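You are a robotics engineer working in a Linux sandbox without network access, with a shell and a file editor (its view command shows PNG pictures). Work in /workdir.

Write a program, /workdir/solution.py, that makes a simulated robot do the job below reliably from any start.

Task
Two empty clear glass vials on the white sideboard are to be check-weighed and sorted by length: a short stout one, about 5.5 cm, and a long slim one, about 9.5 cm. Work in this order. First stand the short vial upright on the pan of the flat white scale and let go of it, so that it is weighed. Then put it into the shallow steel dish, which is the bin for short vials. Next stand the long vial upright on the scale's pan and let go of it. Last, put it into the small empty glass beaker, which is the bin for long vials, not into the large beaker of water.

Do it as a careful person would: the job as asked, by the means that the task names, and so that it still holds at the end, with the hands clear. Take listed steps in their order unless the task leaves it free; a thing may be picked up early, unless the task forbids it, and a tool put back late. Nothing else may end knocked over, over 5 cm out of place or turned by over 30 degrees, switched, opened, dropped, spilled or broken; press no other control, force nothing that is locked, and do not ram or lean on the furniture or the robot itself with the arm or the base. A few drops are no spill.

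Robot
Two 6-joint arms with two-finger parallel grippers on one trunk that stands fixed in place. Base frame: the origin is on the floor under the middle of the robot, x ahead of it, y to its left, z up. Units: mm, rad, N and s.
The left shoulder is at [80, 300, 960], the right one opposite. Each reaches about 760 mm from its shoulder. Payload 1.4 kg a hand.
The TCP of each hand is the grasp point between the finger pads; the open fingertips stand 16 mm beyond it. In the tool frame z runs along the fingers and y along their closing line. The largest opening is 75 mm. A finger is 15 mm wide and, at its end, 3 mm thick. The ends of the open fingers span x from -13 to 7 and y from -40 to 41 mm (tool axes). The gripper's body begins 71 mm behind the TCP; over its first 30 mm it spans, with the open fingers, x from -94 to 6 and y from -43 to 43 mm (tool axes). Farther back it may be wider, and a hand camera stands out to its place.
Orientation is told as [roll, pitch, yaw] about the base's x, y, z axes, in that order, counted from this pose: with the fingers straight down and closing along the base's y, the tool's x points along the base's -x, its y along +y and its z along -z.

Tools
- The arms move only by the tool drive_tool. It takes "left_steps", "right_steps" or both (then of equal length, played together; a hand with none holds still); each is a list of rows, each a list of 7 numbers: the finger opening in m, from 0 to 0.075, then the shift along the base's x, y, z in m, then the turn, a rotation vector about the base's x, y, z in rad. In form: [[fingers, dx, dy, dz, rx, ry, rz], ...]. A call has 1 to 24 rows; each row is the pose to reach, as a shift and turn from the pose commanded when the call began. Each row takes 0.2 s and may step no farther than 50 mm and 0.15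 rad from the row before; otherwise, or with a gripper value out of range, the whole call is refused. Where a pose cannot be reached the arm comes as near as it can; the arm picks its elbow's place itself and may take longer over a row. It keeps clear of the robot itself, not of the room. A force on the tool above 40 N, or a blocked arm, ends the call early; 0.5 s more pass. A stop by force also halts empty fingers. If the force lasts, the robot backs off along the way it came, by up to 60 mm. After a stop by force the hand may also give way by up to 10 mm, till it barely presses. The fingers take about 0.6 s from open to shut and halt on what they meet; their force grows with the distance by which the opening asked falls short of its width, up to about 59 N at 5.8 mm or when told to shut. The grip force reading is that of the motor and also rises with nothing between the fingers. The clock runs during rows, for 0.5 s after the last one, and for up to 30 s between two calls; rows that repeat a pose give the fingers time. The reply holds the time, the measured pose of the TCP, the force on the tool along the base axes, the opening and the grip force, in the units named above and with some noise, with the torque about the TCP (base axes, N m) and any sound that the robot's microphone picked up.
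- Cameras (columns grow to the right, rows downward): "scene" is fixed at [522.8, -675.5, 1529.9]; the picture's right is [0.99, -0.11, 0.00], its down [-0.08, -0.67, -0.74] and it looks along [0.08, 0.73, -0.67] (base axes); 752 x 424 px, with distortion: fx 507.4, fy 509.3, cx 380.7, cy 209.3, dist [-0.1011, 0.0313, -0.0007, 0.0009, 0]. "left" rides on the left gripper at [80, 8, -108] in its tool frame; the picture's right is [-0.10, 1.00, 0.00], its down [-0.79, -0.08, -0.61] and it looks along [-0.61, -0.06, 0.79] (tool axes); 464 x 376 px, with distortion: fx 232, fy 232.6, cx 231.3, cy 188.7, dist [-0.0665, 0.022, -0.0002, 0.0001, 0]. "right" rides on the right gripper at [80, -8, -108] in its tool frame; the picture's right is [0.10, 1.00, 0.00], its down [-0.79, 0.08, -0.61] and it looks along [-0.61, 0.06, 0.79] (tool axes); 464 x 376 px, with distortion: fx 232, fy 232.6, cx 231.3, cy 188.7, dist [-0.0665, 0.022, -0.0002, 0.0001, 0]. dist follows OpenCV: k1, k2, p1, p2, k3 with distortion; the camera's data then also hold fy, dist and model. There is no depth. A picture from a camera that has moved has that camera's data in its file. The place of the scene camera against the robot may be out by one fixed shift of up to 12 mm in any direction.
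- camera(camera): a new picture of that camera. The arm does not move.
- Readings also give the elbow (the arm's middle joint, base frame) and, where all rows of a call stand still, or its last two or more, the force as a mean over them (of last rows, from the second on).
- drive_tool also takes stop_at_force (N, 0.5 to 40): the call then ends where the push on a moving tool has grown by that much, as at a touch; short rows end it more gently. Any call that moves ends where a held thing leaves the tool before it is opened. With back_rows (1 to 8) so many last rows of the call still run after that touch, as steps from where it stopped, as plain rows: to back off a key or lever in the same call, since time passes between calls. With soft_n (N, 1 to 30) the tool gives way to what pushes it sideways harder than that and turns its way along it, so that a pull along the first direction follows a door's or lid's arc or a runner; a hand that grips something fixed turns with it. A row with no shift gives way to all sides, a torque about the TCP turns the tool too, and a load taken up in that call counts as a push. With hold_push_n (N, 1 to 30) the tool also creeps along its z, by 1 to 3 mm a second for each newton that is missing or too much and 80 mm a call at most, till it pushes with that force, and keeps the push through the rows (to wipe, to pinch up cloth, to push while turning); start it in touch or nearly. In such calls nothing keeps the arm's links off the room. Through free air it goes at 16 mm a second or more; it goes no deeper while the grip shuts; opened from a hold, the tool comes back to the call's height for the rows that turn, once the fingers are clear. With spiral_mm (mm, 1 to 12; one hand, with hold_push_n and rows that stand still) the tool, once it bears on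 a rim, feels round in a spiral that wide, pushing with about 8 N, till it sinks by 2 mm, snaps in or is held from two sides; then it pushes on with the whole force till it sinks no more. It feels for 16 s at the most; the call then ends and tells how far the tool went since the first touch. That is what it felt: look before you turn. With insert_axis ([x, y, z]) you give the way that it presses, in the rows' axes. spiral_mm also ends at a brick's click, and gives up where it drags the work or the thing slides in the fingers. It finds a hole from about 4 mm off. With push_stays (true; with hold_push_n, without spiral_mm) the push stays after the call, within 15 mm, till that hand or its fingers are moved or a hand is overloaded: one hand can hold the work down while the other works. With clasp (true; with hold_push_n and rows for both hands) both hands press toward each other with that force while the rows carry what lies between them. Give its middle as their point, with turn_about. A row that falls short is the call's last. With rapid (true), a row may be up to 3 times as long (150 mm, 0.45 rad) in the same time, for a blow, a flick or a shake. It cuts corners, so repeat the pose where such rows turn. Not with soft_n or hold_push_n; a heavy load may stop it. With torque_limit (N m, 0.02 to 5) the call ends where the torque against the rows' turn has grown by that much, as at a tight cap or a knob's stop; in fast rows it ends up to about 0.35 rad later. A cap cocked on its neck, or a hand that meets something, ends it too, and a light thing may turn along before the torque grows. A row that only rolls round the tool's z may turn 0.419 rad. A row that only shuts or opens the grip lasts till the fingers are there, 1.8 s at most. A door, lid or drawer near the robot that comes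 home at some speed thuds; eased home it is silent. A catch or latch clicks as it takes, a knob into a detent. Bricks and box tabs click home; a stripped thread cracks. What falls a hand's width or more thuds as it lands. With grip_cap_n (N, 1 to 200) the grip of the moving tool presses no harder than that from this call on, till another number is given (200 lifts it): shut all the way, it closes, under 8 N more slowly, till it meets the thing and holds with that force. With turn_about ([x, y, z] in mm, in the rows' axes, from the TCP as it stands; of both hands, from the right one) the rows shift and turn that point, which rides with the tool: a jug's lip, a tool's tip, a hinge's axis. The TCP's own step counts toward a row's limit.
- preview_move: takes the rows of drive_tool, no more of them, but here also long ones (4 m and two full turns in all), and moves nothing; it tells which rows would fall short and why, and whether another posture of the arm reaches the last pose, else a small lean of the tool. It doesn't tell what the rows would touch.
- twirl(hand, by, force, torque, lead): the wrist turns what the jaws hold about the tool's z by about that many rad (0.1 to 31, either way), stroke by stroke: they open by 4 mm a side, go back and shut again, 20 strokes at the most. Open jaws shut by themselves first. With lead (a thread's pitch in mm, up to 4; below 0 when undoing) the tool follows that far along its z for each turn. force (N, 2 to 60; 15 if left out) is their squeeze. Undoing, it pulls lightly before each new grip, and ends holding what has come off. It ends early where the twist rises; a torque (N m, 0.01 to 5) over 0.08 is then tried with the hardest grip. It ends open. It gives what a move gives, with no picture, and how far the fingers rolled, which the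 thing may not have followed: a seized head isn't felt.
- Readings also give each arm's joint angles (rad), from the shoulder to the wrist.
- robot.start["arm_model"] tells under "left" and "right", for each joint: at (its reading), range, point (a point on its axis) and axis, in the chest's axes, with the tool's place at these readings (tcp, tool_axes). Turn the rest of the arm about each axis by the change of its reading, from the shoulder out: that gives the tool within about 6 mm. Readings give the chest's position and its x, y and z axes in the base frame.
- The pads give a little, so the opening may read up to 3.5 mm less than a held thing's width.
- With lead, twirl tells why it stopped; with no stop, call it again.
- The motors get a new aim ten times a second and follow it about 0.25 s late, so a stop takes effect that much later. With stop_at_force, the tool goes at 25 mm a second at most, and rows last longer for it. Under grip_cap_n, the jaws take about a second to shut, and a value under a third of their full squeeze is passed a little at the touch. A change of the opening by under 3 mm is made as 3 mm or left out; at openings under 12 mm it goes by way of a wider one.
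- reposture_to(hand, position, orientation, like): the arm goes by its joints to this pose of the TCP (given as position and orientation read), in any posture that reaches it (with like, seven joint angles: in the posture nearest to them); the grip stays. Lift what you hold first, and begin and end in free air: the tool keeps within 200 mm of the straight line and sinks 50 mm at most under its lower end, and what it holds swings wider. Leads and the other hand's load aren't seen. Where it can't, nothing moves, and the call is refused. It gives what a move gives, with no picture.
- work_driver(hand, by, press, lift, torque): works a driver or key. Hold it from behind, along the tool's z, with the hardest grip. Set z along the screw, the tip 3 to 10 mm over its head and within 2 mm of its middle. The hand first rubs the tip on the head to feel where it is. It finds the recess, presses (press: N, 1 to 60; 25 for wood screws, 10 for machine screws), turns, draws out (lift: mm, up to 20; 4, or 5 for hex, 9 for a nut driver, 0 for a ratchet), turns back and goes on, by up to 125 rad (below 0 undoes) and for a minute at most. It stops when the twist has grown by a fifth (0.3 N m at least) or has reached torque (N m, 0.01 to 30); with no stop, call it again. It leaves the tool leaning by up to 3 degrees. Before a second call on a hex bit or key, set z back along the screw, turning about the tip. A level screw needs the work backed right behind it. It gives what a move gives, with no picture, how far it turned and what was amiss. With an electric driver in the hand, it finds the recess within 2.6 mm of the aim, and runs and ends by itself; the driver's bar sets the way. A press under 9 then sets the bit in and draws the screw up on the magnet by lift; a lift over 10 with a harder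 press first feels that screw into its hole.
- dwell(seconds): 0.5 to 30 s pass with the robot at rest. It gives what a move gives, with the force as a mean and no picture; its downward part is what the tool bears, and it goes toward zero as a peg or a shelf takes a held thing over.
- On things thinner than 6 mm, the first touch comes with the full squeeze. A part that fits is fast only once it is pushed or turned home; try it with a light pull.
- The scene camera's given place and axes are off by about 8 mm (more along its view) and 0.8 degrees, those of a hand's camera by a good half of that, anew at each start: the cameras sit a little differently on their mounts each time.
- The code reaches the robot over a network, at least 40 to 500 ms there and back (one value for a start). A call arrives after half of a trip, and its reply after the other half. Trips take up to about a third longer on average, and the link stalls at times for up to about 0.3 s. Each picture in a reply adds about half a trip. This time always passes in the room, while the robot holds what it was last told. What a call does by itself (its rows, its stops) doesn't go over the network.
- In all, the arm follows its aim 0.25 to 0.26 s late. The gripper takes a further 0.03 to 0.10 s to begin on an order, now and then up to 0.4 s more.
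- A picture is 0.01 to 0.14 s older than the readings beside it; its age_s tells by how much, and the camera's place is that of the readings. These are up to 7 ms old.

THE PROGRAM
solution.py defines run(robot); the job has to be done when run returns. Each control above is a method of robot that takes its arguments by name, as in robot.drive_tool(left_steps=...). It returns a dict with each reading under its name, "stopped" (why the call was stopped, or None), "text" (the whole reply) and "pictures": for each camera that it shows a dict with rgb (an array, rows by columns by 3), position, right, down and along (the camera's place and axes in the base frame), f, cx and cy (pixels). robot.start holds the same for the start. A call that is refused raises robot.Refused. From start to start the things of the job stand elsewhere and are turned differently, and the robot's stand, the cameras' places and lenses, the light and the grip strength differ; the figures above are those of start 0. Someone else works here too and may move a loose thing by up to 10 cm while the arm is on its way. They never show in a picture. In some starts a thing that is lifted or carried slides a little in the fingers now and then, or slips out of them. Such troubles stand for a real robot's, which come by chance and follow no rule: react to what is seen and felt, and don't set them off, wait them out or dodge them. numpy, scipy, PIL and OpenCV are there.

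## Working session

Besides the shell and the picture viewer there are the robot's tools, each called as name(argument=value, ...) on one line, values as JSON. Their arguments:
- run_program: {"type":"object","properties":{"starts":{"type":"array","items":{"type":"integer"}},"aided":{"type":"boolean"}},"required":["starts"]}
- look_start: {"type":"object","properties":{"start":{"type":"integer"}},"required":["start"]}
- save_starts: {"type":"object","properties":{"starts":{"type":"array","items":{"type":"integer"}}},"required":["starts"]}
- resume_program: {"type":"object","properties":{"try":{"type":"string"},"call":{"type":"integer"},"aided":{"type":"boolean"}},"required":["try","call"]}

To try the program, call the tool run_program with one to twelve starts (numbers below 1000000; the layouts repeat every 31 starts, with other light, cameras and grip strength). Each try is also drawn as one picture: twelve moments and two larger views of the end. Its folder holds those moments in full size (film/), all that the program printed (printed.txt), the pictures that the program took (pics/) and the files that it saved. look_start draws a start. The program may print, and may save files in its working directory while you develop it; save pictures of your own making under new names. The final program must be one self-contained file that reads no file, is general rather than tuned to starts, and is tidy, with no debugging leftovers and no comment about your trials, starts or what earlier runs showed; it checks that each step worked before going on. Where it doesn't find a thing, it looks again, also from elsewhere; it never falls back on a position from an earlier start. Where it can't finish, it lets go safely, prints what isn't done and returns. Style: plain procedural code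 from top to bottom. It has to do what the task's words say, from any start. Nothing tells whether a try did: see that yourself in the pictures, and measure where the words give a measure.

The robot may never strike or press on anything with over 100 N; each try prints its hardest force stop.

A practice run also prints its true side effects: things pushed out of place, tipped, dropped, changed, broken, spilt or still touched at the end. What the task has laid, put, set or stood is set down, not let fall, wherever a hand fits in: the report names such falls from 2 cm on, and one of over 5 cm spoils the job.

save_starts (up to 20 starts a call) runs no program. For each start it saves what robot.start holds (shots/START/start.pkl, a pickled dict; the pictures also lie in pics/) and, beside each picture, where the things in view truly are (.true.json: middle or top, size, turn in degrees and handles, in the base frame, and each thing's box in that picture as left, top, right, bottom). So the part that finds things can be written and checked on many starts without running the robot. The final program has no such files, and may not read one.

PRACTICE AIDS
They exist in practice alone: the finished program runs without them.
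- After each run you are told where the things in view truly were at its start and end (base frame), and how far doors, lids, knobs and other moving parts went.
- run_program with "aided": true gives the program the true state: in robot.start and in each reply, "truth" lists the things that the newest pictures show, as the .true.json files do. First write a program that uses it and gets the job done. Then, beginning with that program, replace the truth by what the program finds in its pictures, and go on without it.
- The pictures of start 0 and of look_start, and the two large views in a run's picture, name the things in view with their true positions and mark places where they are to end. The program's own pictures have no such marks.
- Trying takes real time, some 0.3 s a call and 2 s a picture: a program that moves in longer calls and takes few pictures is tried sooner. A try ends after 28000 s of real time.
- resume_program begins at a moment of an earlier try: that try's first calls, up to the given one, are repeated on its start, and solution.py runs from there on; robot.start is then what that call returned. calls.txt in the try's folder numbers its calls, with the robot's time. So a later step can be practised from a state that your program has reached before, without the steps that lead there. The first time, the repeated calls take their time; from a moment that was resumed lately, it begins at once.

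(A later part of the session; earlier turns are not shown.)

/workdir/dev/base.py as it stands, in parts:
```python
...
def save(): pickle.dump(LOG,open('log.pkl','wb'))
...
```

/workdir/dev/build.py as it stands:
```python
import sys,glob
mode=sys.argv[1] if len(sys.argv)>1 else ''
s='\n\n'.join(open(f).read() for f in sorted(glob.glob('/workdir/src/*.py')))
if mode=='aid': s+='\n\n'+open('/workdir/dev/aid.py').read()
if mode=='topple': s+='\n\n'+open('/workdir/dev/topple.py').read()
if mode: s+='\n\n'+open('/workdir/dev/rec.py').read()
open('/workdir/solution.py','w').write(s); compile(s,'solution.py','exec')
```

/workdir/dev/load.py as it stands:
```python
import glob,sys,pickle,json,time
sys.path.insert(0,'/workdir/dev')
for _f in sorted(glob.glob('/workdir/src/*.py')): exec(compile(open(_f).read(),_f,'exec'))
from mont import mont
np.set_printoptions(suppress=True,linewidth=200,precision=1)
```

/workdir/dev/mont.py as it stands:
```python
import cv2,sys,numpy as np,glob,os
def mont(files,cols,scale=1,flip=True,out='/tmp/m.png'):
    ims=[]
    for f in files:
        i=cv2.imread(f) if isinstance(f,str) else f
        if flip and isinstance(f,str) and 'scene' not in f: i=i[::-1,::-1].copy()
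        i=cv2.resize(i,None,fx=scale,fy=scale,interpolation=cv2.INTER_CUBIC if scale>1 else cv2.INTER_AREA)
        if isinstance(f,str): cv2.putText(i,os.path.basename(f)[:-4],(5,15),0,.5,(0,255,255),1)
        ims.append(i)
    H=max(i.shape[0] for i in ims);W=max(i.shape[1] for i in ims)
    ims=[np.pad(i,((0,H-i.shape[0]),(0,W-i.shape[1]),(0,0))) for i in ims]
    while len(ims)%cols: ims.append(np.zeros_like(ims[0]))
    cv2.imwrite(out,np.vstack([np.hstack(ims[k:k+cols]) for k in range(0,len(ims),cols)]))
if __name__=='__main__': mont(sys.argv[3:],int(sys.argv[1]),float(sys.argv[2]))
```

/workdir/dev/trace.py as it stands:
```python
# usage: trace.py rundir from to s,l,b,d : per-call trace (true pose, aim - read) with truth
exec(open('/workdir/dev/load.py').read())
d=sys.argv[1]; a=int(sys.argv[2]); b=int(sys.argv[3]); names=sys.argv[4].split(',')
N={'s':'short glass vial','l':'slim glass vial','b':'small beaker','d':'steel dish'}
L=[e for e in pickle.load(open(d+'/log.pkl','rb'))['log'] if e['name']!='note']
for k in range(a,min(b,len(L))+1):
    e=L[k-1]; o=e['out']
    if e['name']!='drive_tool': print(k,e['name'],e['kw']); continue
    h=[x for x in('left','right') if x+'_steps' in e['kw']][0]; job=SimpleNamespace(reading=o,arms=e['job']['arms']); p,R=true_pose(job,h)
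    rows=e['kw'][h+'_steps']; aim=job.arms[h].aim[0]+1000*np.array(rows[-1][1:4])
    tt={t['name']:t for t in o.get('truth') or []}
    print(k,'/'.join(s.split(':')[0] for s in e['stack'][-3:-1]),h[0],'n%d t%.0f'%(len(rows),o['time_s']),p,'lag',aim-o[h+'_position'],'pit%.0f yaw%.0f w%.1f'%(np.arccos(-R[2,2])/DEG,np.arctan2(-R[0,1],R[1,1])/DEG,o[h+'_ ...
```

```bash
cd /workdir && ls runs/017_start57/film; cut -c1-60 runs/017_start57/calls.txt | sed -n 22,56p | tr '\n' ';'; cat dev/show.py; python3 - <<'E'
from PIL import Image
import glob
fs=sorted(glob.glob('/workdir/runs/017_start57/film/*'))
ims=[Image.open(f) for f in fs[2:5]]
print([i.size for i in ims])
W,H=ims[0].size
o=Image.new('RGB',(1500,560))
for k,i in enumerate(ims):
    o.paste(i.crop((int(W*.28),int(H*.2),int(W*.62),int(H*.88))).resize((500,560),Image.LANCZOS),(500*k,0))
o.save('/tmp/m.png')
E
```

```text
00_0s.png
01_19s.png
02_58s.png
03_78s.png
04_95s.png
05_116s.png
06_133s.png
07_159s.png
08_193s.png
09_231s.png
10_275s.png
11_322s.png
22 53.4 s camera;23 57.6 s drive_tool;24 57.7 s camera;25 61.0 s drive_tool;26 61.0 s camera;27 62.5 s drive_tool;28 65.3 s drive_tool;29 65.4 s camera;30 67.2 s drive_tool;31 67.4 s camera;32 72.2 s drive_tool;33 75.6 s drive_tool;34 75.7 s camera;35 75.9 s camera;36 77.6 s drive_tool;37 78.8 s drive_tool;38 80.0 s drive_tool;39 81.2 s drive_tool;40 81.3 s camera;41 82.8 s drive_tool;42 86.4 s drive_tool;43 88.5 s dwell;44 88.6 s camera;45 93.0 s drive_tool;46 95.2 s drive_tool;47 95.3 s camera;48 97.8 s drive_tool;49 97.9 s camera;50 101.2 s drive_tool;51 101.3 s camera;52 105.0 s drive_tool;53 105.1 s camera;54 106.5 s drive_tool;55 109.3 s drive_tool;56 109.4 s camera;# usage: show.py COLS SCALE rundir:k ...   (k = call index as in trace.py)
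import pickle,sys,cv2
sys.path.insert(0,'/workdir/dev')
from mont import mont
ims=[];C={}
for a in sys.argv[3:]:
    d,ks=a.split(':')
    if d not in C: C={d:[e for e in pickle.load(open('/workdir/runs/'+d+'/log.pkl','rb'))['log'] if e['name']!='note']}
    for k in ks.split(','):
        e=C[d][int(k)-1]; c=e['kw']['camera']; i=e['out']['pictures'][c]['rgb'][...,::-1]
        i=(i[::-1,::-1] if c!='scene' else i).copy(); cv2.putText(i,d.split('start')[1]+':'+k+c[0],(5,15),0,.5,(0,255,255),1); ims.append(i)
mont(ims,int(sys.argv[1]),float(sys.argv[2]))
[(640, 400), (640, 400), (640, 400)]
```

View /tmp/m.png

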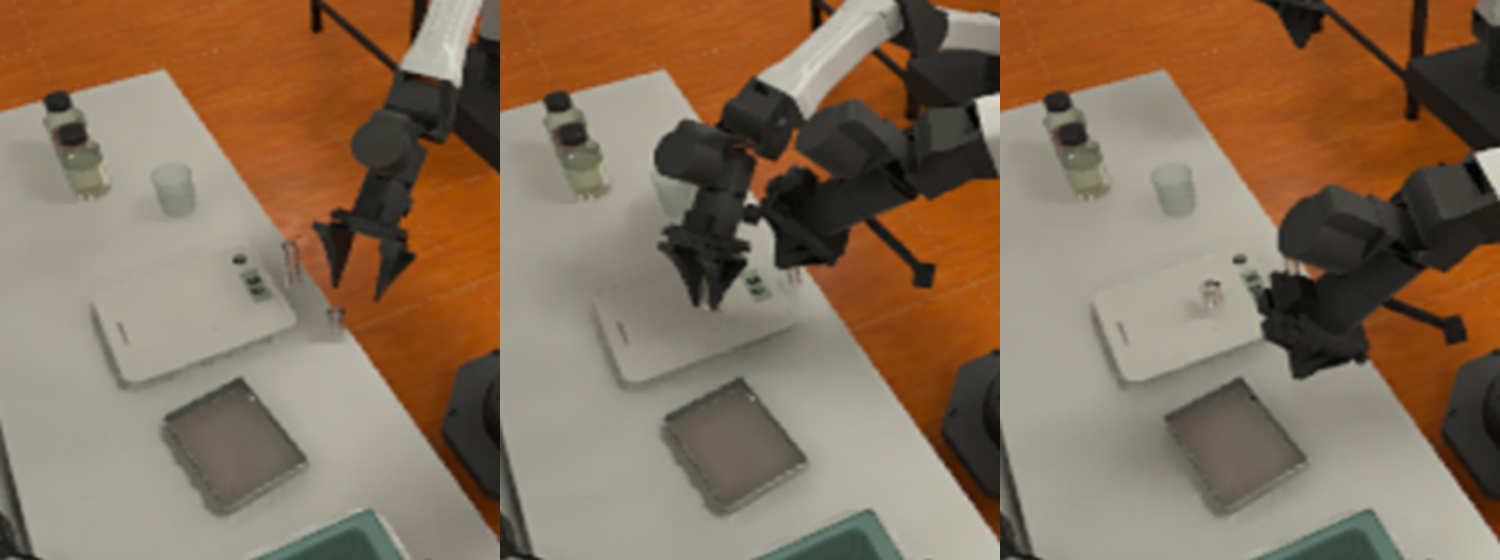

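```bash
cd /workdir && python3 dev/build.py dbg && cat dev/rec.py dev/rep.py dev/trace.py
```

```text
import pickle as _pk, sys as _sys, time as _time, traceback as _tb
_run = run
_LOG = []
def _snap(j): return _pk.loads(_pk.dumps({k: v for k, v in vars(j).items() if k in ('arms', 'things', 'front', 'lying')})) if j else None
class _Rec:
    def __init__(s, robot):
        s.r = robot; s.start = robot.start; s.Refused = robot.Refused; s.job = None
    def __getattr__(s, name):
        def call(**kw):
            f = _sys._getframe(1); st = []
            while f and f.f_code.co_name != 'run':
                if 'job' in f.f_locals: s.job = f.f_locals['job']
                if f.f_code.co_name != '_w': st.append('%s:%d' % (f.f_code.co_name, f.f_lineno))
                f = f.f_back
            out = getattr(s.r, name)(**kw)
            _LOG.append(dict(name=name, kw=kw, out=dict(out), stack=st[::-1], job=_snap(s.job)))
            return out
        return call
def _fmt(x):
    if isinstance(x, (np.ndarray, float, np.floating)): return str(np.round(np.float64(x), 2 if np.size(x) == 1 else 1))
    if isinstance(x, tuple): return '(' + ' '.join(_fmt(y) for y in x) + ')'
    if isinstance(x, SimpleNamespace): return '{' + ' '.join('%s=%s' % (k, _fmt(v)) for k, v in vars(x).items() if k in ('cost', 'hand', 'pitch', 'foot', 'width', 'stance')) + '}'
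    return str(x)
def _wrap(n):
    fn = globals()[n]
    def _w(job, *a, **k):
        t = _time.process_time(); r = fn(job, *a, **k)
        _LOG.append(dict(name='note', fn=n, args=[x for x in a if isinstance(x, str)], result=_pk.loads(_pk.dumps(r)), job=_snap(job), caller=_sys._getframe(1).f_code.co_name,
                         text='%s %s -> %s %s' % (n, ' '.join(x for x in a if isinstance(x, str)), _fmt(r), '' if _time.process_time() - t < 2 else '%.0fs' % (_time.process_time() - t))))
        return r
    globals()[n] = _w
for _n in 'examine find_vial in_bin stand_up plan_laying close_on calibrate search find relocate spot sight take plan_transfer plan_setting measure_lean measure_shoulder update_lean update_grip pressing bin_moved pin_down hover feel_down lower_into_beaker settle set_down let_go is_at transfer travel'.split() + globals().get('_EXTRA', []):
    if _n in globals(): _wrap(_n)
def run(robot):
    np.set_printoptions(suppress=True, linewidth=200)
    try: _run(_Rec(robot))
    finally: _pk.dump(dict(start=dict(robot.start), log=_LOG), open('log.pkl', 'wb'))
# usage: rep.py LEVEL rundirs : judge aided runs from the logged truth. LEVEL 0 one line, 1 key events, 2 all notes
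import pickle,sys,re,numpy as np
exec(open('/workdir/dev/load.py').read())
TN={'short vial':'short glass vial','long vial':'slim glass vial','dish':'steel dish','beaker':'small beaker','scale':'kitchen scale'}
lvl=int(sys.argv[1])
for d in sys.argv[2:]:
    P=pickle.load(open(d+'/log.pkl','rb')); T={t['name']:t for t in P['start'].get('truth') or []}; T0=dict(T); k=0; reading=P['start']; ev=[]; flags=[]; holdref=None; prevfn=None; last=-1
    C=lambda n:np.array(T[TN[n]]['centre'],float) if TN[n] in T else np.full(3,np.nan)
    tilt=lambda n:T[TN[n]]['tilt'] if TN[n] in T else -1
    footz=lambda n:T[TN[n]]['foot_top_z'][0] if TN[n] in T else -1
    for e in P['log']:
        if e['name']!='note':
            k+=1; o=e['out']; prev=dict(T); T.update({t['name']:t for t in o.get('truth') or []}); [T0.setdefault(n,t) for n,t in T.items()]
            if e['name']!='camera': reading=o
            where='/'.join(s.split(':')[0] for s in e['stack'][1:-1])
            if o.get('stopped') or re.search('out of reach|microphone|thud|clink',o['text']):
                m=re.search(r'[^\n]*(out of reach|microphone|thud|clink)[^\n]*',o['text']); ev.append((1,'%d ! %s %s %s'%(k,where,(o.get('stopped') or '')[:60],m[0][:130] if m else '')))
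                flags.append('stop' if o.get('stopped') else 'reach' if 'reach' in m[0] else 'sound')
            held=[a.held for a in e['job']['arms'].values() if a.held] if e['job'] else []
            for n,t in TN.items():
                if t in prev and not(held and held[0].name==n):
                    s=np.array(T[t]['centre'])-prev[t]['centre']
                    if np.linalg.norm(s)>(3 if n in VIALS else 1.5) or abs(T[t]['tilt']-prev[t]['tilt'])>3: ev.append((1,'%d   %s shifts %s tilt %d->%d in %s'%(k,n,s,prev[t]['tilt'],T[t]['tilt'],where)))
                    if n not in VIALS and np.linalg.norm(s)>2: flags.append(n+'%d'%np.linalg.norm(s))
            if 'back_off' in where and e['stack'][-2].startswith('set_fingers') and 'set_down' in where and last_held:
                n=last_held.name; p=prev.get(TN[n]); 
                if p: ev.append((1,'%d release %s foot %.0f->%.0f tilt %d->%d'%(k,n,p['foot_top_z'][0],footz(n),p['tilt'],tilt(n)))); flags.append('r%d/%d'%(p['foot_top_z'][0]-footz(n),p['tilt']))
            if held: last_held=held[0]
            continue
        fn=e['fn']; j=e['job']; x=''; L=2
        if fn in('search','pin_down','travel','settle','pressing','measure_shoulder') : L=3 if not(fn=='travel' and not e['result']) else 1
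        if fn in('find','relocate','spot','sight') and e['args'][-1] in TN and e['args'][-1] in j['things']:
            n=e['args'][-1]; x='err %s'%(j['things'][n][:2]-C(n)[:2])
            if n=='dish' and TN[n] in T: x+=' %.0f°'%((j['things'][n][2]/DEG-T[TN[n]]['yaw']+90)%180-90)
            if np.linalg.norm(j['things'][n][:2]-C(n)[:2])>9: L=1
        if fn=='search': last=max(e['result'][1],last if prevfn=='pin_down' else -1)
        prevfn=fn
        if fn=='sight' and e['result'] and e['result'][1]<0.18: L=1; flags.append('weak%.2f'%e['result'][1])
        if fn in('find','relocate'): x+=' score %.2f'%last
        if fn in('take','update_lean','update_grip','hover','feel_down','lower_into_beaker'):
            for a in j['arms'].values():
                if a.held and TN[a.held.name] in T:
                    h=a.held; p,R=true_pose(SimpleNamespace(reading=reading,arms=j['arms']),h.hand); up=R@upright_in_tool(h.pitch); F=spin(np.arctan2(-R[0,1],R[1,1])*UP)
                    x='err(ahead,side,up) %s tilt est %.0f true %d foot %.0f'%((p+R@h.foot+up*VIALS[h.name].length/2-C(h.name))@F,np.arccos(up[2])/DEG,tilt(h.name),footz(h.name))
                    er=(p+R@h.foot+up*VIALS[h.name].length/2-C(h.name))@F
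                    if abs(er).max()>9 or abs(np.arccos(up[2])/DEG-tilt(h.name))>5: L=1
                    if fn=='lower_into_beaker': L=1
                    if fn=='lower_into_beaker': x+=' vial-beaker %s'%((C(h.name)-C('beaker'))@F)[:2]
        if fn in('find','relocate','spot','sight','take','hover','feel_down','lower_into_beaker','set_down','is_at','transfer','calibrate','examine') and (e['result'] is None or (isinstance(e['result'],(bool,np.bool_)) and not e['result'])): L=1; flags.append('NO:'+fn)
        if fn in('bin_moved',) and e['result']: L=1; flags.append('YES:'+fn)
        if fn in('find_vial','examine'):
            n=e['args'][-1]; x='err %s tilt %d %s'%(j['things'][n][:2]-C(n)[:2],tilt(n),'LYING at %s %.0f°'%(j['things'][n][:2].round(),j['things'][n][2]/DEG) if j['lying'] else 'upright'); L=1 if fn=='find_vial' and (e['caller']=='examine' or j['lying']) else 2
        if fn in('stand_up',) or (fn=='close_on' and e['caller']=='stand_up'): L=1; flags.append(fn)
        if fn=='plan_laying': L=1; e['text']='plan_laying %s'%e['result'][0].round()
        if fn=='let_go': L=1; flags.append('let_go')
        ev.append((L,'%d %s %s'%(k,e['text'],x)))
    ok=''
    if T:
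        s=(C('short vial')-C('dish'))@spin(T[TN['dish']]['yaw']*DEG*UP); b=C('long vial')-C('beaker')
        ok='OK' if abs(s[0])<68 and abs(s[1])<48 and footz('short vial')<808 and np.hypot(*b[:2])<24 and footz('long vial')<808 and tilt('beaker')<5 and tilt('long vial')<40 else 'FAIL'
        ok+=' t%d/%d'%(tilt('short vial'),tilt('long vial'))
    print('==',d.split('/')[-1],ok,k,'calls',*flags)
    for L,t in ev:
        if L<=lvl: print('  ',t)
# usage: trace.py rundir from to s,l,b,d : per-call trace (true pose, aim - read) with truth
exec(open('/workdir/dev/load.py').read())
d=sys.argv[1]; a=int(sys.argv[2]); b=int(sys.argv[3]); names=sys.argv[4].split(',')
N={'s':'short glass vial','l':'slim glass vial','b':'small beaker','d':'steel dish'}
L=[e for e in pickle.load(open(d+'/log.pkl','rb'))['log'] if e['name']!='note']
for k in range(a,min(b,len(L))+1):
    e=L[k-1]; o=e['out']
    if e['name']!='drive_tool': print(k,e['name'],e['kw']); continue
    h=[x for x in('left','right') if x+'_steps' in e['kw']][0]; job=SimpleNamespace(reading=o,arms=e['job']['arms']); p,R=true_pose(job,h)
    rows=e['kw'][h+'_steps']; aim=job.arms[h].aim[0]+1000*np.array(rows[-1][1:4])
    tt={t['name']:t for t in o.get('truth') or []}
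    print(k,'/'.join(s.split(':')[0] for s in e['stack'][-3:-1]),h[0],'n%d t%.0f'%(len(rows),o['time_s']),p,'lag',aim-o[h+'_position'],'pit%.0f yaw%.0f w%.1f'%(np.arccos(-R[2,2])/DEG,np.arctan2(-R[0,1],R[1,1])/DEG,o[h+'_grip_width']),*['%s%s f%d t%d'%(n,[int(x) for x in tt[N[n]]['centre']],tt[N[n]]['foot_top_z'][0],tt[N[n]]['tilt']) for n in names if N[n] in tt],(o.get('stopped') or '')[:50])
```

run_program(starts=[57,62,63,58], aided=true)

```text
start 57: the program ran to its end; ended at 246 s after 131 calls; force stops 0; side effects: none; picture: runs/018_start57/film.png
truly, at the start (base frame, mm): short glass vial middle [535.0, 40.0, 827.0], turned 59.0 degrees; kitchen scale pan top [698.0, -70.0, 818.0], turned -90.0 degrees; return dish top [706.0, 138.0, 804.0], turned 99.0 degrees; slim glass vial middle [546.0, -61.0, 847.0], turned 86.0 degrees; small beaker middle [626.0, -288.0, 836.0], turned 110.0 degrees; kitchen scale tare button middle [594.0, -125.0, 819.0], slid to -0.0 (shut 0.0, open 2.0); cleaner lid middle [696.0, 400.0, 918.0], turned to -0.0 degrees (shut 0.0, open 105.0); ultrasonic cleaner middle [700.0, 400.0, 857.0], turned -90.0 degrees; stock bottle cap middle [730.0, -390.0, 918.0], turned -90.0 degrees; citrus stock bottle middle [730.0, -390.0, 862.0], turned -90.0 degrees; steel dish middle [706.0, 138.0, 811.0], turned 99.0 degrees; kitchen scale middle [680.0, -70.0, 809.0], turned -90.0 degrees; stock bottle cap middle [730.0, -490.0, 918.0], turned -90.0 degrees; amber stock bottle middle [730.0, -490.0, 862.0], turned -90.0 degrees; large beaker middle [650.0, 590.0, 862.0], turned -90.0 degrees
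truly, at the end (base frame, mm): short glass vial middle [708.0, 140.0, 831.0], turned 76.0 degrees; kitchen scale pan top [698.0, -70.0, 818.0], turned -90.0 degrees; return dish top [706.0, 138.0, 804.0], turned 98.0 degrees; slim glass vial middle [629.0, -288.0, 850.0], turned 61.0 degrees; small beaker middle [626.0, -288.0, 836.0], turned 110.0 degrees; cleaner lid middle [696.0, 400.0, 918.0], turned to -0.0 degrees (shut 0.0, open 105.0); stock bottle cap middle [730.0, -390.0, 918.0], turned -90.0 degrees; ultrasonic cleaner middle [700.0, 400.0, 857.0], turned -90.0 degrees; kitchen scale tare button middle [594.0, -125.0, 819.0], slid to -0.0 (shut 0.0, open 2.0); stock bottle cap middle [730.0, -490.0, 918.0], turned -90.0 degrees; citrus stock bottle middle [730.0, -390.0, 862.0], turned -90.0 degrees; amber stock bottle middle [730.0, -490.0, 862.0], turned -90.0 degrees; steel dish middle [706.0, 138.0, 811.0], turned 98.0 degrees
truly, parts that move: kitchen scale tare button slides from 0 (shut) to 2 (open) mm: -0 at the start, -0 to -0 on the way, -0 at the end; cleaner lid turns from 0 (shut) to 105 (open) degrees: -0 at the start, -0 to -0 on the way, -0 at the end; cleaner start button slides from 0 (shut) to 2 (open) mm: -0 at the start, -0 to -0 on the way, -0 at the end; top sideboard drawer slides from 0 (shut) to 308 (open) mm: 0 at the start, 0 to 0 on the way, 0 at the end
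Done: both vials are weighed and sorted.

start 62: the program ran to its end; ended at 271 s after 128 calls; force stops 0; side effects: none; picture: runs/018_start62/film.png
truly, at the start (base frame, mm): short glass vial middle [497.0, 131.0, 827.0], turned -144.0 degrees; kitchen scale pan top [648.0, -120.0, 818.0], turned -90.0 degrees; return dish top [620.0, 125.0, 804.0], turned -173.0 degrees; slim glass vial middle [538.0, -237.0, 847.0], turned -39.0 degrees; small beaker middle [790.0, -280.0, 836.0], turned -175.0 degrees; cleaner start button middle [577.0, 350.0, 839.0], slid to -0.0 (shut 0.0, open 2.0); kitchen scale tare button middle [544.0, -175.0, 819.0], slid to -0.0 (shut 0.0, open 2.0); cleaner lid middle [646.0, 350.0, 918.0], turned to -0.0 degrees (shut 0.0, open 105.0); ultrasonic cleaner middle [650.0, 350.0, 857.0], turned -90.0 degrees; steel dish middle [620.0, 125.0, 811.0], turned -173.0 degrees; kitchen scale middle [630.0, -120.0, 809.0], turned -90.0 degrees; large beaker middle [600.0, 540.0, 862.0], turned -90.0 degrees; citrus stock bottle middle [680.0, -440.0, 862.0], turned -90.0 degrees; stock bottle cap middle [680.0, -440.0, 918.0], turned -90.0 degrees; amber stock bottle middle [680.0, -540.0, 862.0], turned -90.0 degrees; stock bottle cap middle [680.0, -540.0, 918.0], turned -90.0 degrees
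truly, at the end (base frame, mm): short glass vial middle [577.0, 118.0, 831.0], turned -140.0 degrees; kitchen scale pan top [648.0, -120.0, 818.0], turned -90.0 degrees; return dish top [620.0, 125.0, 804.0], turned -173.0 degrees; slim glass vial middle [791.0, -276.0, 850.0], turned -64.0 degrees; small beaker middle [790.0, -280.0, 836.0], turned -175.0 degrees; cleaner lid middle [646.0, 350.0, 918.0], turned to -0.0 degrees (shut 0.0, open 105.0); ultrasonic cleaner middle [650.0, 350.0, 857.0], turned -90.0 degrees; kitchen scale tare button middle [544.0, -175.0, 819.0], slid to -0.0 (shut 0.0, open 2.0); stock bottle cap middle [680.0, -440.0, 918.0], turned -90.0 degrees; large beaker middle [600.0, 540.0, 862.0], turned -90.0 degrees; citrus stock bottle middle [680.0, -440.0, 862.0], turned -90.0 degrees; stock bottle cap middle [680.0, -540.0, 918.0], turned -90.0 degrees; amber stock bottle middle [680.0, -540.0, 862.0], turned -90.0 degrees; steel dish middle [620.0, 125.0, 811.0], turned -173.0 degrees; kitchen scale middle [630.0, -120.0, 809.0], turned -90.0 degrees
truly, parts that move: cleaner start button slides from 0 (shut) to 2 (open) mm: -0 at the start, -0 to -0 on the way, -0 at the end; kitchen scale tare button slides from 0 (shut) to 2 (open) mm: -0 at the start, -0 to -0 on the way, -0 at the end; cleaner lid turns from 0 (shut) to 105 (open) degrees: -0 at the start, -0 to -0 on the way, -0 at the end; top sideboard drawer slides from 0 (shut) to 308 (open) mm: 0 at the start, 0 to 0 on the way, 0 at the end
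Done: both vials are weighed and sorted.

start 63: the program ran to its end; ended at 752 s after 343 calls; force stops 0; side effects: none; picture: runs/018_start63/film.png
truly, at the start (base frame, mm): short glass vial middle [585.0, 95.0, 827.0], turned 41.0 degrees; kitchen scale pan top [698.0, -20.0, 818.0], turned -90.0 degrees; return dish top [656.0, 242.0, 804.0], turned 95.0 degrees; slim glass vial middle [578.0, -251.0, 847.0], turned 152.0 degrees; small beaker middle [823.0, -187.0, 836.0], turned 22.0 degrees; steel dish middle [656.0, 242.0, 811.0], turned 95.0 degrees; kitchen scale tare button middle [594.0, -75.0, 819.0], slid to -0.0 (shut 0.0, open 2.0); cleaner lid middle [696.0, 450.0, 918.0], turned to -0.0 degrees (shut 0.0, open 105.0); citrus stock bottle middle [730.0, -340.0, 862.0], turned -90.0 degrees; stock bottle cap middle [730.0, -340.0, 918.0], turned -90.0 degrees; ultrasonic cleaner middle [700.0, 450.0, 857.0], turned -90.0 degrees; amber stock bottle middle [730.0, -440.0, 862.0], turned -90.0 degrees; stock bottle cap middle [730.0, -440.0, 918.0], turned -90.0 degrees; kitchen scale middle [680.0, -20.0, 809.0], turned -90.0 degrees; large beaker middle [650.0, 640.0, 862.0], turned -90.0 degrees; top sideboard drawer middle [662.0, 50.0, 630.0], slid to 0.0 (shut 0.0, open 308.0)
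truly, at the end (base frame, mm): short glass vial middle [663.0, 241.0, 831.0], turned -5.0 degrees; kitchen scale pan top [698.0, -20.0, 818.0], turned -90.0 degrees; return dish top [656.0, 242.0, 804.0], turned 94.0 degrees; slim glass vial middle [829.0, -189.0, 850.0], turned -81.0 degrees; small beaker middle [823.0, -187.0, 836.0], turned 22.0 degrees; cleaner lid middle [696.0, 450.0, 918.0], turned to -0.0 degrees (shut 0.0, open 105.0); stock bottle cap middle [730.0, -340.0, 918.0], turned -90.0 degrees; steel dish middle [656.0, 242.0, 811.0], turned 94.0 degrees; ultrasonic cleaner middle [700.0, 450.0, 857.0], turned -90.0 degrees; stock bottle cap middle [730.0, -440.0, 918.0], turned -90.0 degrees; citrus stock bottle middle [730.0, -340.0, 862.0], turned -90.0 degrees; amber stock bottle middle [730.0, -440.0, 862.0], turned -90.0 degrees; kitchen scale tare button middle [594.0, -76.0, 819.0], slid to -0.0 (shut 0.0, open 2.0); large beaker middle [650.0, 640.0, 862.0], turned -90.0 degrees
truly, parts that move: kitchen scale tare button slides from 0 (shut) to 2 (open) mm: -0 at the start, -0 to -0 on the way, -0 at the end; cleaner lid turns from 0 (shut) to 105 (open) degrees: -0 at the start, -0 to -0 on the way, -0 at the end; top sideboard drawer slides from 0 (shut) to 308 (open) mm: 0 at the start, 0 to 0 on the way, 0 at the end; cleaner start button slides from 0 (shut) to 2 (open) mm: -0 at the start, -0 to -0 on the way, -0 at the end; middle sideboard drawer slides from 0 (shut) to 308 (open) mm: 0 at the start, 0 to 0 on the way, 0 at the end; right sideboard door turns from 0 (shut) to 108 (open) degrees: 0 at the start, 0 to 0 on the way, 0 at the end
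Done: both vials are weighed and sorted.

start 58: the program ran to its end; ended at 283 s after 124 calls; force stops 0; side effects: none; picture: runs/018_start58/film.png
truly, at the start (base frame, mm): short glass vial middle [486.0, 212.0, 827.0], turned 47.0 degrees; kitchen scale pan top [648.0, 30.0, 818.0], turned -90.0 degrees; return dish top [637.0, 221.0, 804.0], turned 14.0 degrees; slim glass vial middle [550.0, -114.0, 847.0], turned -76.0 degrees; small beaker middle [620.0, -208.0, 836.0], turned -98.0 degrees; steel dish middle [637.0, 221.0, 811.0], turned 14.0 degrees; citrus stock bottle middle [680.0, -290.0, 862.0], turned -90.0 degrees; stock bottle cap middle [680.0, -290.0, 918.0], turned -90.0 degrees; kitchen scale tare button middle [544.0, -25.0, 819.0], slid to -0.0 (shut 0.0, open 2.0); cleaner lid middle [646.0, 500.0, 918.0], turned to -0.0 degrees (shut 0.0, open 105.0); ultrasonic cleaner middle [650.0, 500.0, 857.0], turned -90.0 degrees; kitchen scale middle [630.0, 30.0, 809.0], turned -90.0 degrees; top sideboard drawer middle [612.0, 100.0, 630.0], slid to 0.0 (shut 0.0, open 308.0); large beaker middle [600.0, 690.0, 862.0], turned -90.0 degrees; ultrasonic cleaner cord middle [830.0, 367.0, 824.0]
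truly, at the end (base frame, mm): short glass vial middle [643.0, 222.0, 831.0], turned 34.0 degrees; kitchen scale pan top [648.0, 30.0, 818.0], turned -90.0 degrees; return dish top [637.0, 221.0, 804.0], turned 14.0 degrees; slim glass vial middle [631.0, -210.0, 850.0], turned -85.0 degrees; small beaker middle [620.0, -208.0, 836.0], turned -98.0 degrees; stock bottle cap middle [680.0, -390.0, 918.0], turned -90.0 degrees; cleaner lid middle [646.0, 500.0, 918.0], turned to -0.0 degrees (shut 0.0, open 105.0); stock bottle cap middle [680.0, -290.0, 918.0], turned -90.0 degrees; amber stock bottle middle [680.0, -390.0, 862.0], turned -90.0 degrees; ultrasonic cleaner middle [650.0, 500.0, 857.0], turned -90.0 degrees; citrus stock bottle middle [680.0, -290.0, 862.0], turned -90.0 degrees; steel dish middle [637.0, 221.0, 811.0], turned 14.0 degrees; kitchen scale tare button middle [544.0, -25.0, 819.0], slid to -0.0 (shut 0.0, open 2.0); large beaker middle [600.0, 690.0, 862.0], turned -90.0 degrees
truly, parts that move: kitchen scale tare button slides from 0 (shut) to 2 (open) mm: -0 at the start, -0 to -0 on the way, -0 at the end; cleaner lid turns from 0 (shut) to 105 (open) degrees: -0 at the start, -0 to -0 on the way, -0 at the end; top sideboard drawer slides from 0 (shut) to 308 (open) mm: 0 at the start, 0 to 0 on the way, 0 at the end; cleaner start button slides from 0 (shut) to 2 (open) mm: -0 at the start, -0 to -0 on the way, -0 at the end
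Done: both vials are weighed and sorted.
```

```bash
cd /workdir && python3 dev/rep.py 1 runs/018_start57 runs/018_start62 runs/018_start58 | cut -c1-210; python3 dev/rep.py 0 runs/018_start63 | cut -c1-900
cat > dev/pics.py <<'E'
# usage: pics.py COLS SCALE rundir a b : montage of the program's own pictures of calls a..b
import sys,glob,cv2,os
sys.path.insert(0,'/workdir/dev')
from mont import mont
ims=[]
sel=[int(x) for x in sys.argv[4].split(',')] if len(sys.argv)==5 else range(int(sys.argv[4]),int(sys.argv[5])+1)
for f in sorted(glob.glob('/workdir/runs/'+sys.argv[3]+'/pics/*.png')):
    k,c=os.path.basename(f)[:-4].split('_')[:2]
    if int(k) in sel:
        i=cv2.imread(f); i=(i[::-1,::-1] if c!='scene' else i).copy(); cv2.putText(i,k+c[0],(5,20),0,.7,(0,255,255),2); ims.append(i)
mont(ims,int(sys.argv[1]),float(sys.argv[2]))
E
python3 dev/pics.py 4 0.8 017_start57 47 80
```

```text
== 018_start57 OK t0/0 131 calls r0/1 r0/5 weak0.12 NO:take weak0.15 r0/1 r9/0
   28   short vial shifts [-4. -1.  1.] tilt 0->1 in take/close_on/set_fingers
   30 take  -> {hand=right width=20.4 pitch=0.87 foot=[24.1 -0.  19.9]}  err(ahead,side,up) [10.5  0.9  1. ] tilt est 1 true 1 foot 822
   31 update_grip  -> None  err(ahead,side,up) [10.5  0.9  1.5] tilt est 1 true 1 foot 822
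   35 update_grip  -> None  err(ahead,side,up) [11.4 -2.4 -2.3] tilt est 1 true 1 foot 840
   35 update_lean  -> None  err(ahead,side,up) [11.4 -2.4 -2.3] tilt est 2 true 1 foot 840
   35 hover scale -> [664.5 -48.6 818.    0.    0.7  52.    3.6]  err(ahead,side,up) [11.4 -2.4 -2.3] tilt est 2 true 1 foot 840
   38 feel_down right -> True  err(ahead,side,up) [10.9 -1.6 -1.9] tilt est 1 true 1 foot 818
   40 release short vial foot 818->818 tilt 1->0
   43 sight short vial -> ([-1.6  1.6 -0. ] 0.28)  err [8.3 6.5]
   67   short vial shifts [-1.  1. -1.] tilt 5->0 in set_down/back_off/set_fingers
   67 release short vial foot 804->804 tilt 5->0
   77 sight long vial -> ([-5.3  9.   0. ] 0.12)  err [2.2 4. ]
   77 take  -> None  
   83 find_vial long vial -> 0.22  err [4.7 5.5] tilt 0 upright
   85 sight long vial -> ([-5.3  9.   0. ] 0.15)  err [4.7 5.5]
   95 update_grip  -> None  err(ahead,side,up) [ 9.4 -1.5 -1.3] tilt est 1 true 1 foot 841
   95 update_lean  -> None  err(ahead,side,up) [ 9.4 -1.5 -1.3] tilt est 0 true 1 foot 841
   95 hover scale -> [698.6 -68.7 818.    0.    0.3  52.   -0.5]  err(ahead,side,up) [ 9.4 -1.5 -1.3] tilt est 0 true 1 foot 841
   99 feel_down right -> True  err(ahead,side,up) [ 9.4 -0.5 -1.4] tilt est 0 true 1 foot 818
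   101 release long vial foot 818->818 tilt 1->0
   104 sight long vial -> ([-0.6  1.4  0. ] 0.28)  err [9.1 2.8]
   122 relocate beaker -> True  err [  4.2 -13.5] score 0.49
   125 lower_into_beaker right -> True  err(ahead,side,up) [-0.1 -0.5  0. ] tilt est 1 true 0 foot 812 vial-beaker [ 3.  -0.1]
   126   long vial shifts [-1.  1. -9.] tilt 0->2 in set_down/back_off/set_fingers
   126 release long vial foot 812->803 tilt 0->2
== 018_start62 OK t0/0 128 calls r0/2 r2/1 r0/1 r7/4
   43 release short vial foot 818->818 tilt 2->0
   68   short vial shifts [-3.  0. -3.] tilt 1->0 in set_down/back_off/set_fingers
   68 release short vial foot 806->804 tilt 1->0
   89 update_grip  -> None  err(ahead,side,up) [10.7  3.1 -2.2] tilt est 1 true 0 foot 844
   89 update_lean  -> None  err(ahead,side,up) [10.7  3.1 -2.2] tilt est 2 true 0 foot 844
   89 hover scale -> [ 629.4 -119.9  818.     0.     0.3   52.     0.2]  err(ahead,side,up) [10.7  3.1 -2.2] tilt est 2 true 0 foot 844
   97 feel_down right -> True  err(ahead,side,up) [ 9.3  3.1 -1.8] tilt est 1 true 1 foot 818
   99 release long vial foot 818->818 tilt 1->0
   102 sight long vial -> ([ 0.3 -0.7 -0. ] 0.35)  err [7.9 6.1]
   119 relocate beaker -> True  err [  3.4 -13.5] score 0.64
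   122 lower_into_beaker right -> True  err(ahead,side,up) [ 0.8  0.9 -0.4] tilt est 3 true 4 foot 810 vial-beaker [-6.  -0.8]
   123   long vial shifts [ 7.  4. -7.] tilt 4->1 in set_down/back_off/set_fingers
   123 release long vial foot 810->803 tilt 4->1
== 018_start58 OK t0/0 124 calls r0/1 r0/2 r0/2 r10/1
   40 release short vial foot 818->818 tilt 1->0
   67 release short vial foot 804->804 tilt 2->0
   75 relocate long vial -> True  err [  5.9 -12.5] score 0.44
   75 spot left long vial -> True  err [  5.9 -12.5]
   77 sight long vial -> ([0. 0. 0.] 0.3)  err [  5.9 -12.5]
   79 sight long vial -> ([ 0.  0. -0.] 0.2)  err [  5.9 -12.5]
   80   long vial shifts [-3. -4.  0.] tilt 0->0 in take/close_on/set_fingers
   82 take  -> {hand=left width=21.8 pitch=0.87 foot=[42.3  0.  35. ]}  err(ahead,side,up) [12.9 -1.7  1.1] tilt est 0 true 1 foot 824
   83 update_grip  -> None  err(ahead,side,up) [12.9 -1.7  1.1] tilt est 0 true 1 foot 824
   87 update_grip  -> None  err(ahead,side,up) [13.5  0.3 -3.5] tilt est 1 true 1 foot 844
   87 update_lean  -> None  err(ahead,side,up) [13.5  0.3 -3.5] tilt est 3 true 1 foot 844
   87 hover scale -> [647.3  28.3 818.    0.   -0.4  52.   -0.5]  err(ahead,side,up) [13.5  0.3 -3.5] tilt est 3 true 1 foot 844
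   92 feel_down left -> True  err(ahead,side,up) [12.5 -0.6 -2.1] tilt est 0 true 2 foot 818
   94 release long vial foot 818->818 tilt 2->0
   97 sight long vial -> ([-1.7 -3.4 -0. ] 0.42)  err [10.  -4.7]
   115 relocate beaker -> True  err [  3.9 -11. ] score 0.49
   118 lower_into_beaker right -> True  err(ahead,side,up) [-4.   0.5 -1. ] tilt est 0 true 1 foot 813 vial-beaker [ 6.9 -1.1]
   119   long vial shifts [  4.  -1. -10.] tilt 1->0 in set_down/back_off/set_fingers
   119 release long vial foot 813->803 tilt 1->0
== 018_start63 OK t0/0 343 calls r0/1 stop NO:hover NO:set_down let_go close_on stand_up close_on reach reach reach let_go stand_up close_on let_go stand_up close_on r0/1 stand_up r0/2 stop NO:hover NO:set_down let_go close_on reach reach reach let_go stand_up close_on r0/1 stand_up r0/1 r23/17
```

View /tmp/m.png

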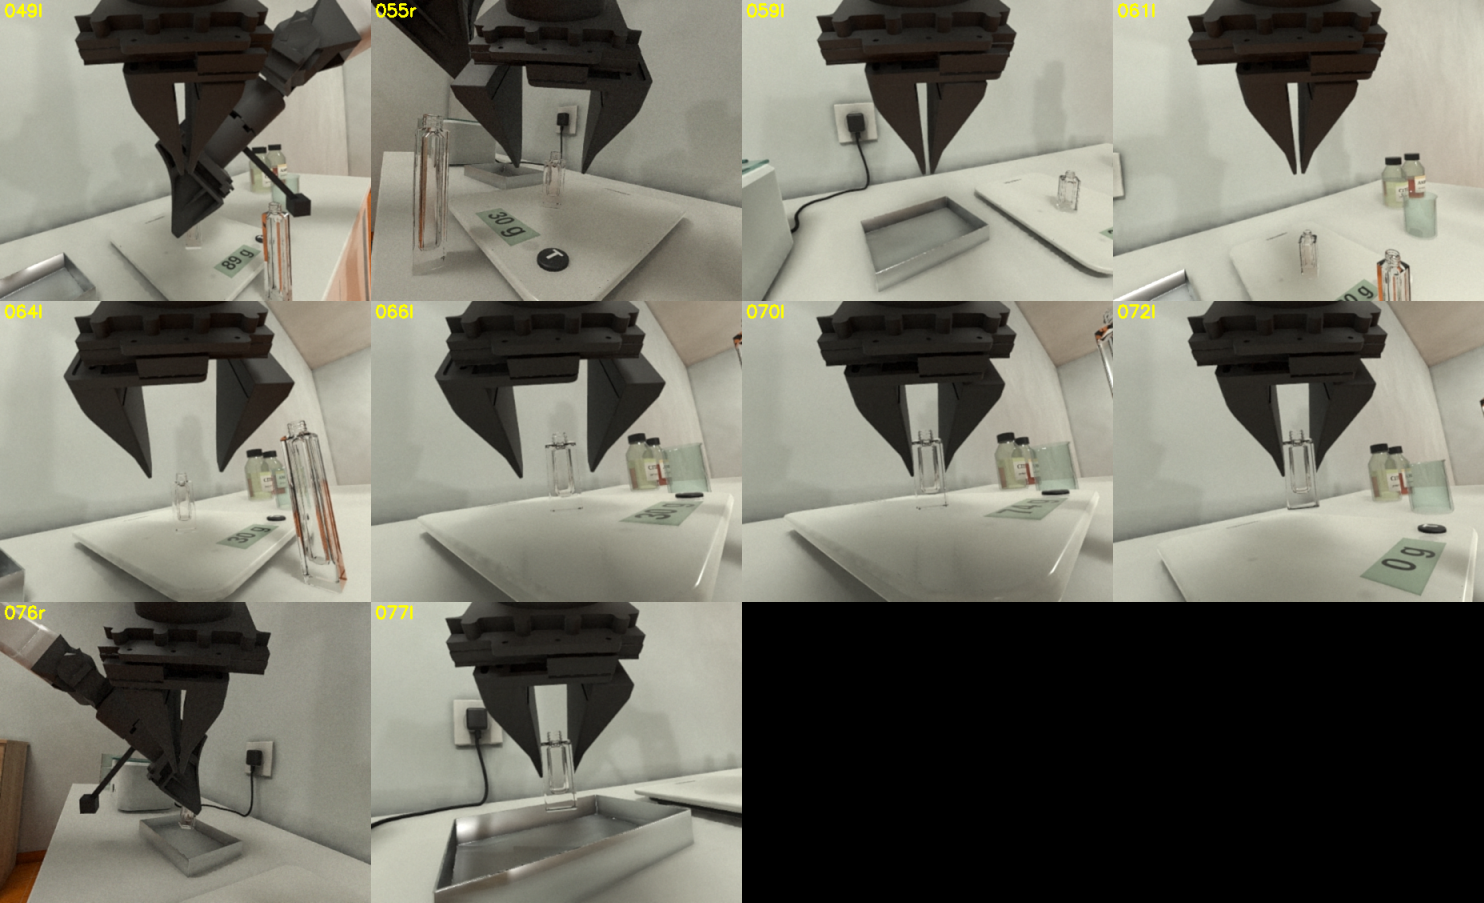

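```bash
cd /workdir && python3 dev/pics.py 4 0.7 017_start57 80 118
```

```text
(no output)
```

View /tmp/m.png

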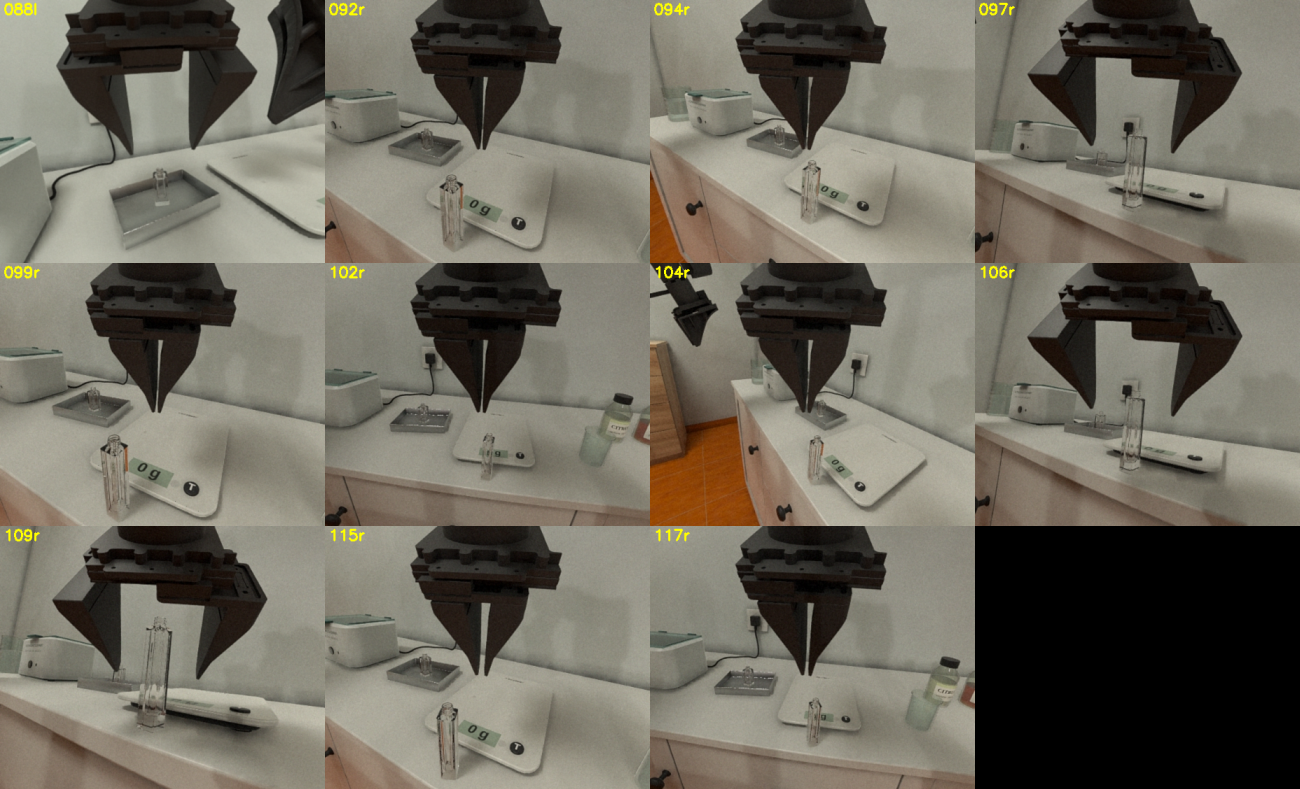

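```bash
cd /workdir && python3 dev/pics.py 4 0.7 017_start57 119 150
```

```text
(no output)
```

View /tmp/m.png

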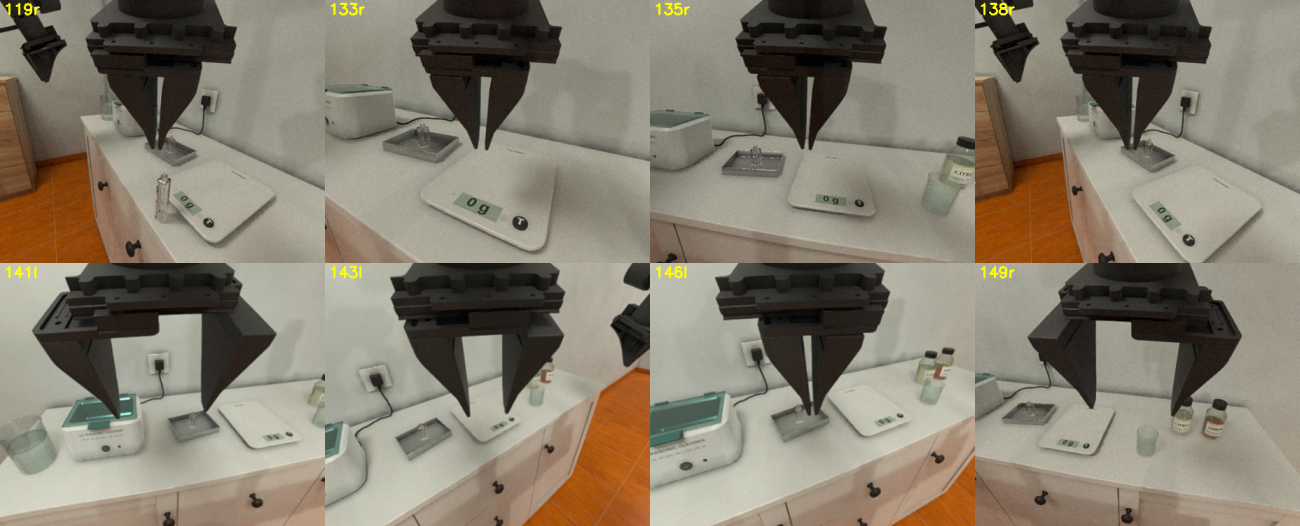

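```bash
cd /workdir; ls runs/017_start62/pics/*.png | tail -16 | xargs -n1 basename | tr '\n' ' '; tail -22 runs/017_start62/calls.txt | tr '\n' ';'; python3 dev/pics.py 4 0.7 017_start62 136 190
```

```text
106_right.png 109_right.png 113_left.png 114_right.png 122_left.png 126_right.png 130_right.png 132_right.png 134_right.png 137_right.png 140_right.png 142_right.png 148_right.png 149_right.png 151_right.png 154_right.png 105 218.6 s drive_tool;106 218.9 s camera;107 223.7 s drive_tool;108 224.0 s camera;109 226.8 s drive_tool;110 227.1 s camera;111 228.8 s drive_tool;112 232.8 s drive_tool;113 233.1 s camera;114 235.3 s drive_tool;115 235.5 s camera;116 240.1 s drive_tool;117 241.9 s drive_tool;118 245.7 s drive_tool;119 249.3 s drive_tool;120 249.5 s camera;121 250.0 s camera;122 252.7 s drive_tool;123 253.0 s camera;124 255.8 s drive_tool;125 256.1 s camera;126 261.3 s drive_tool;
```

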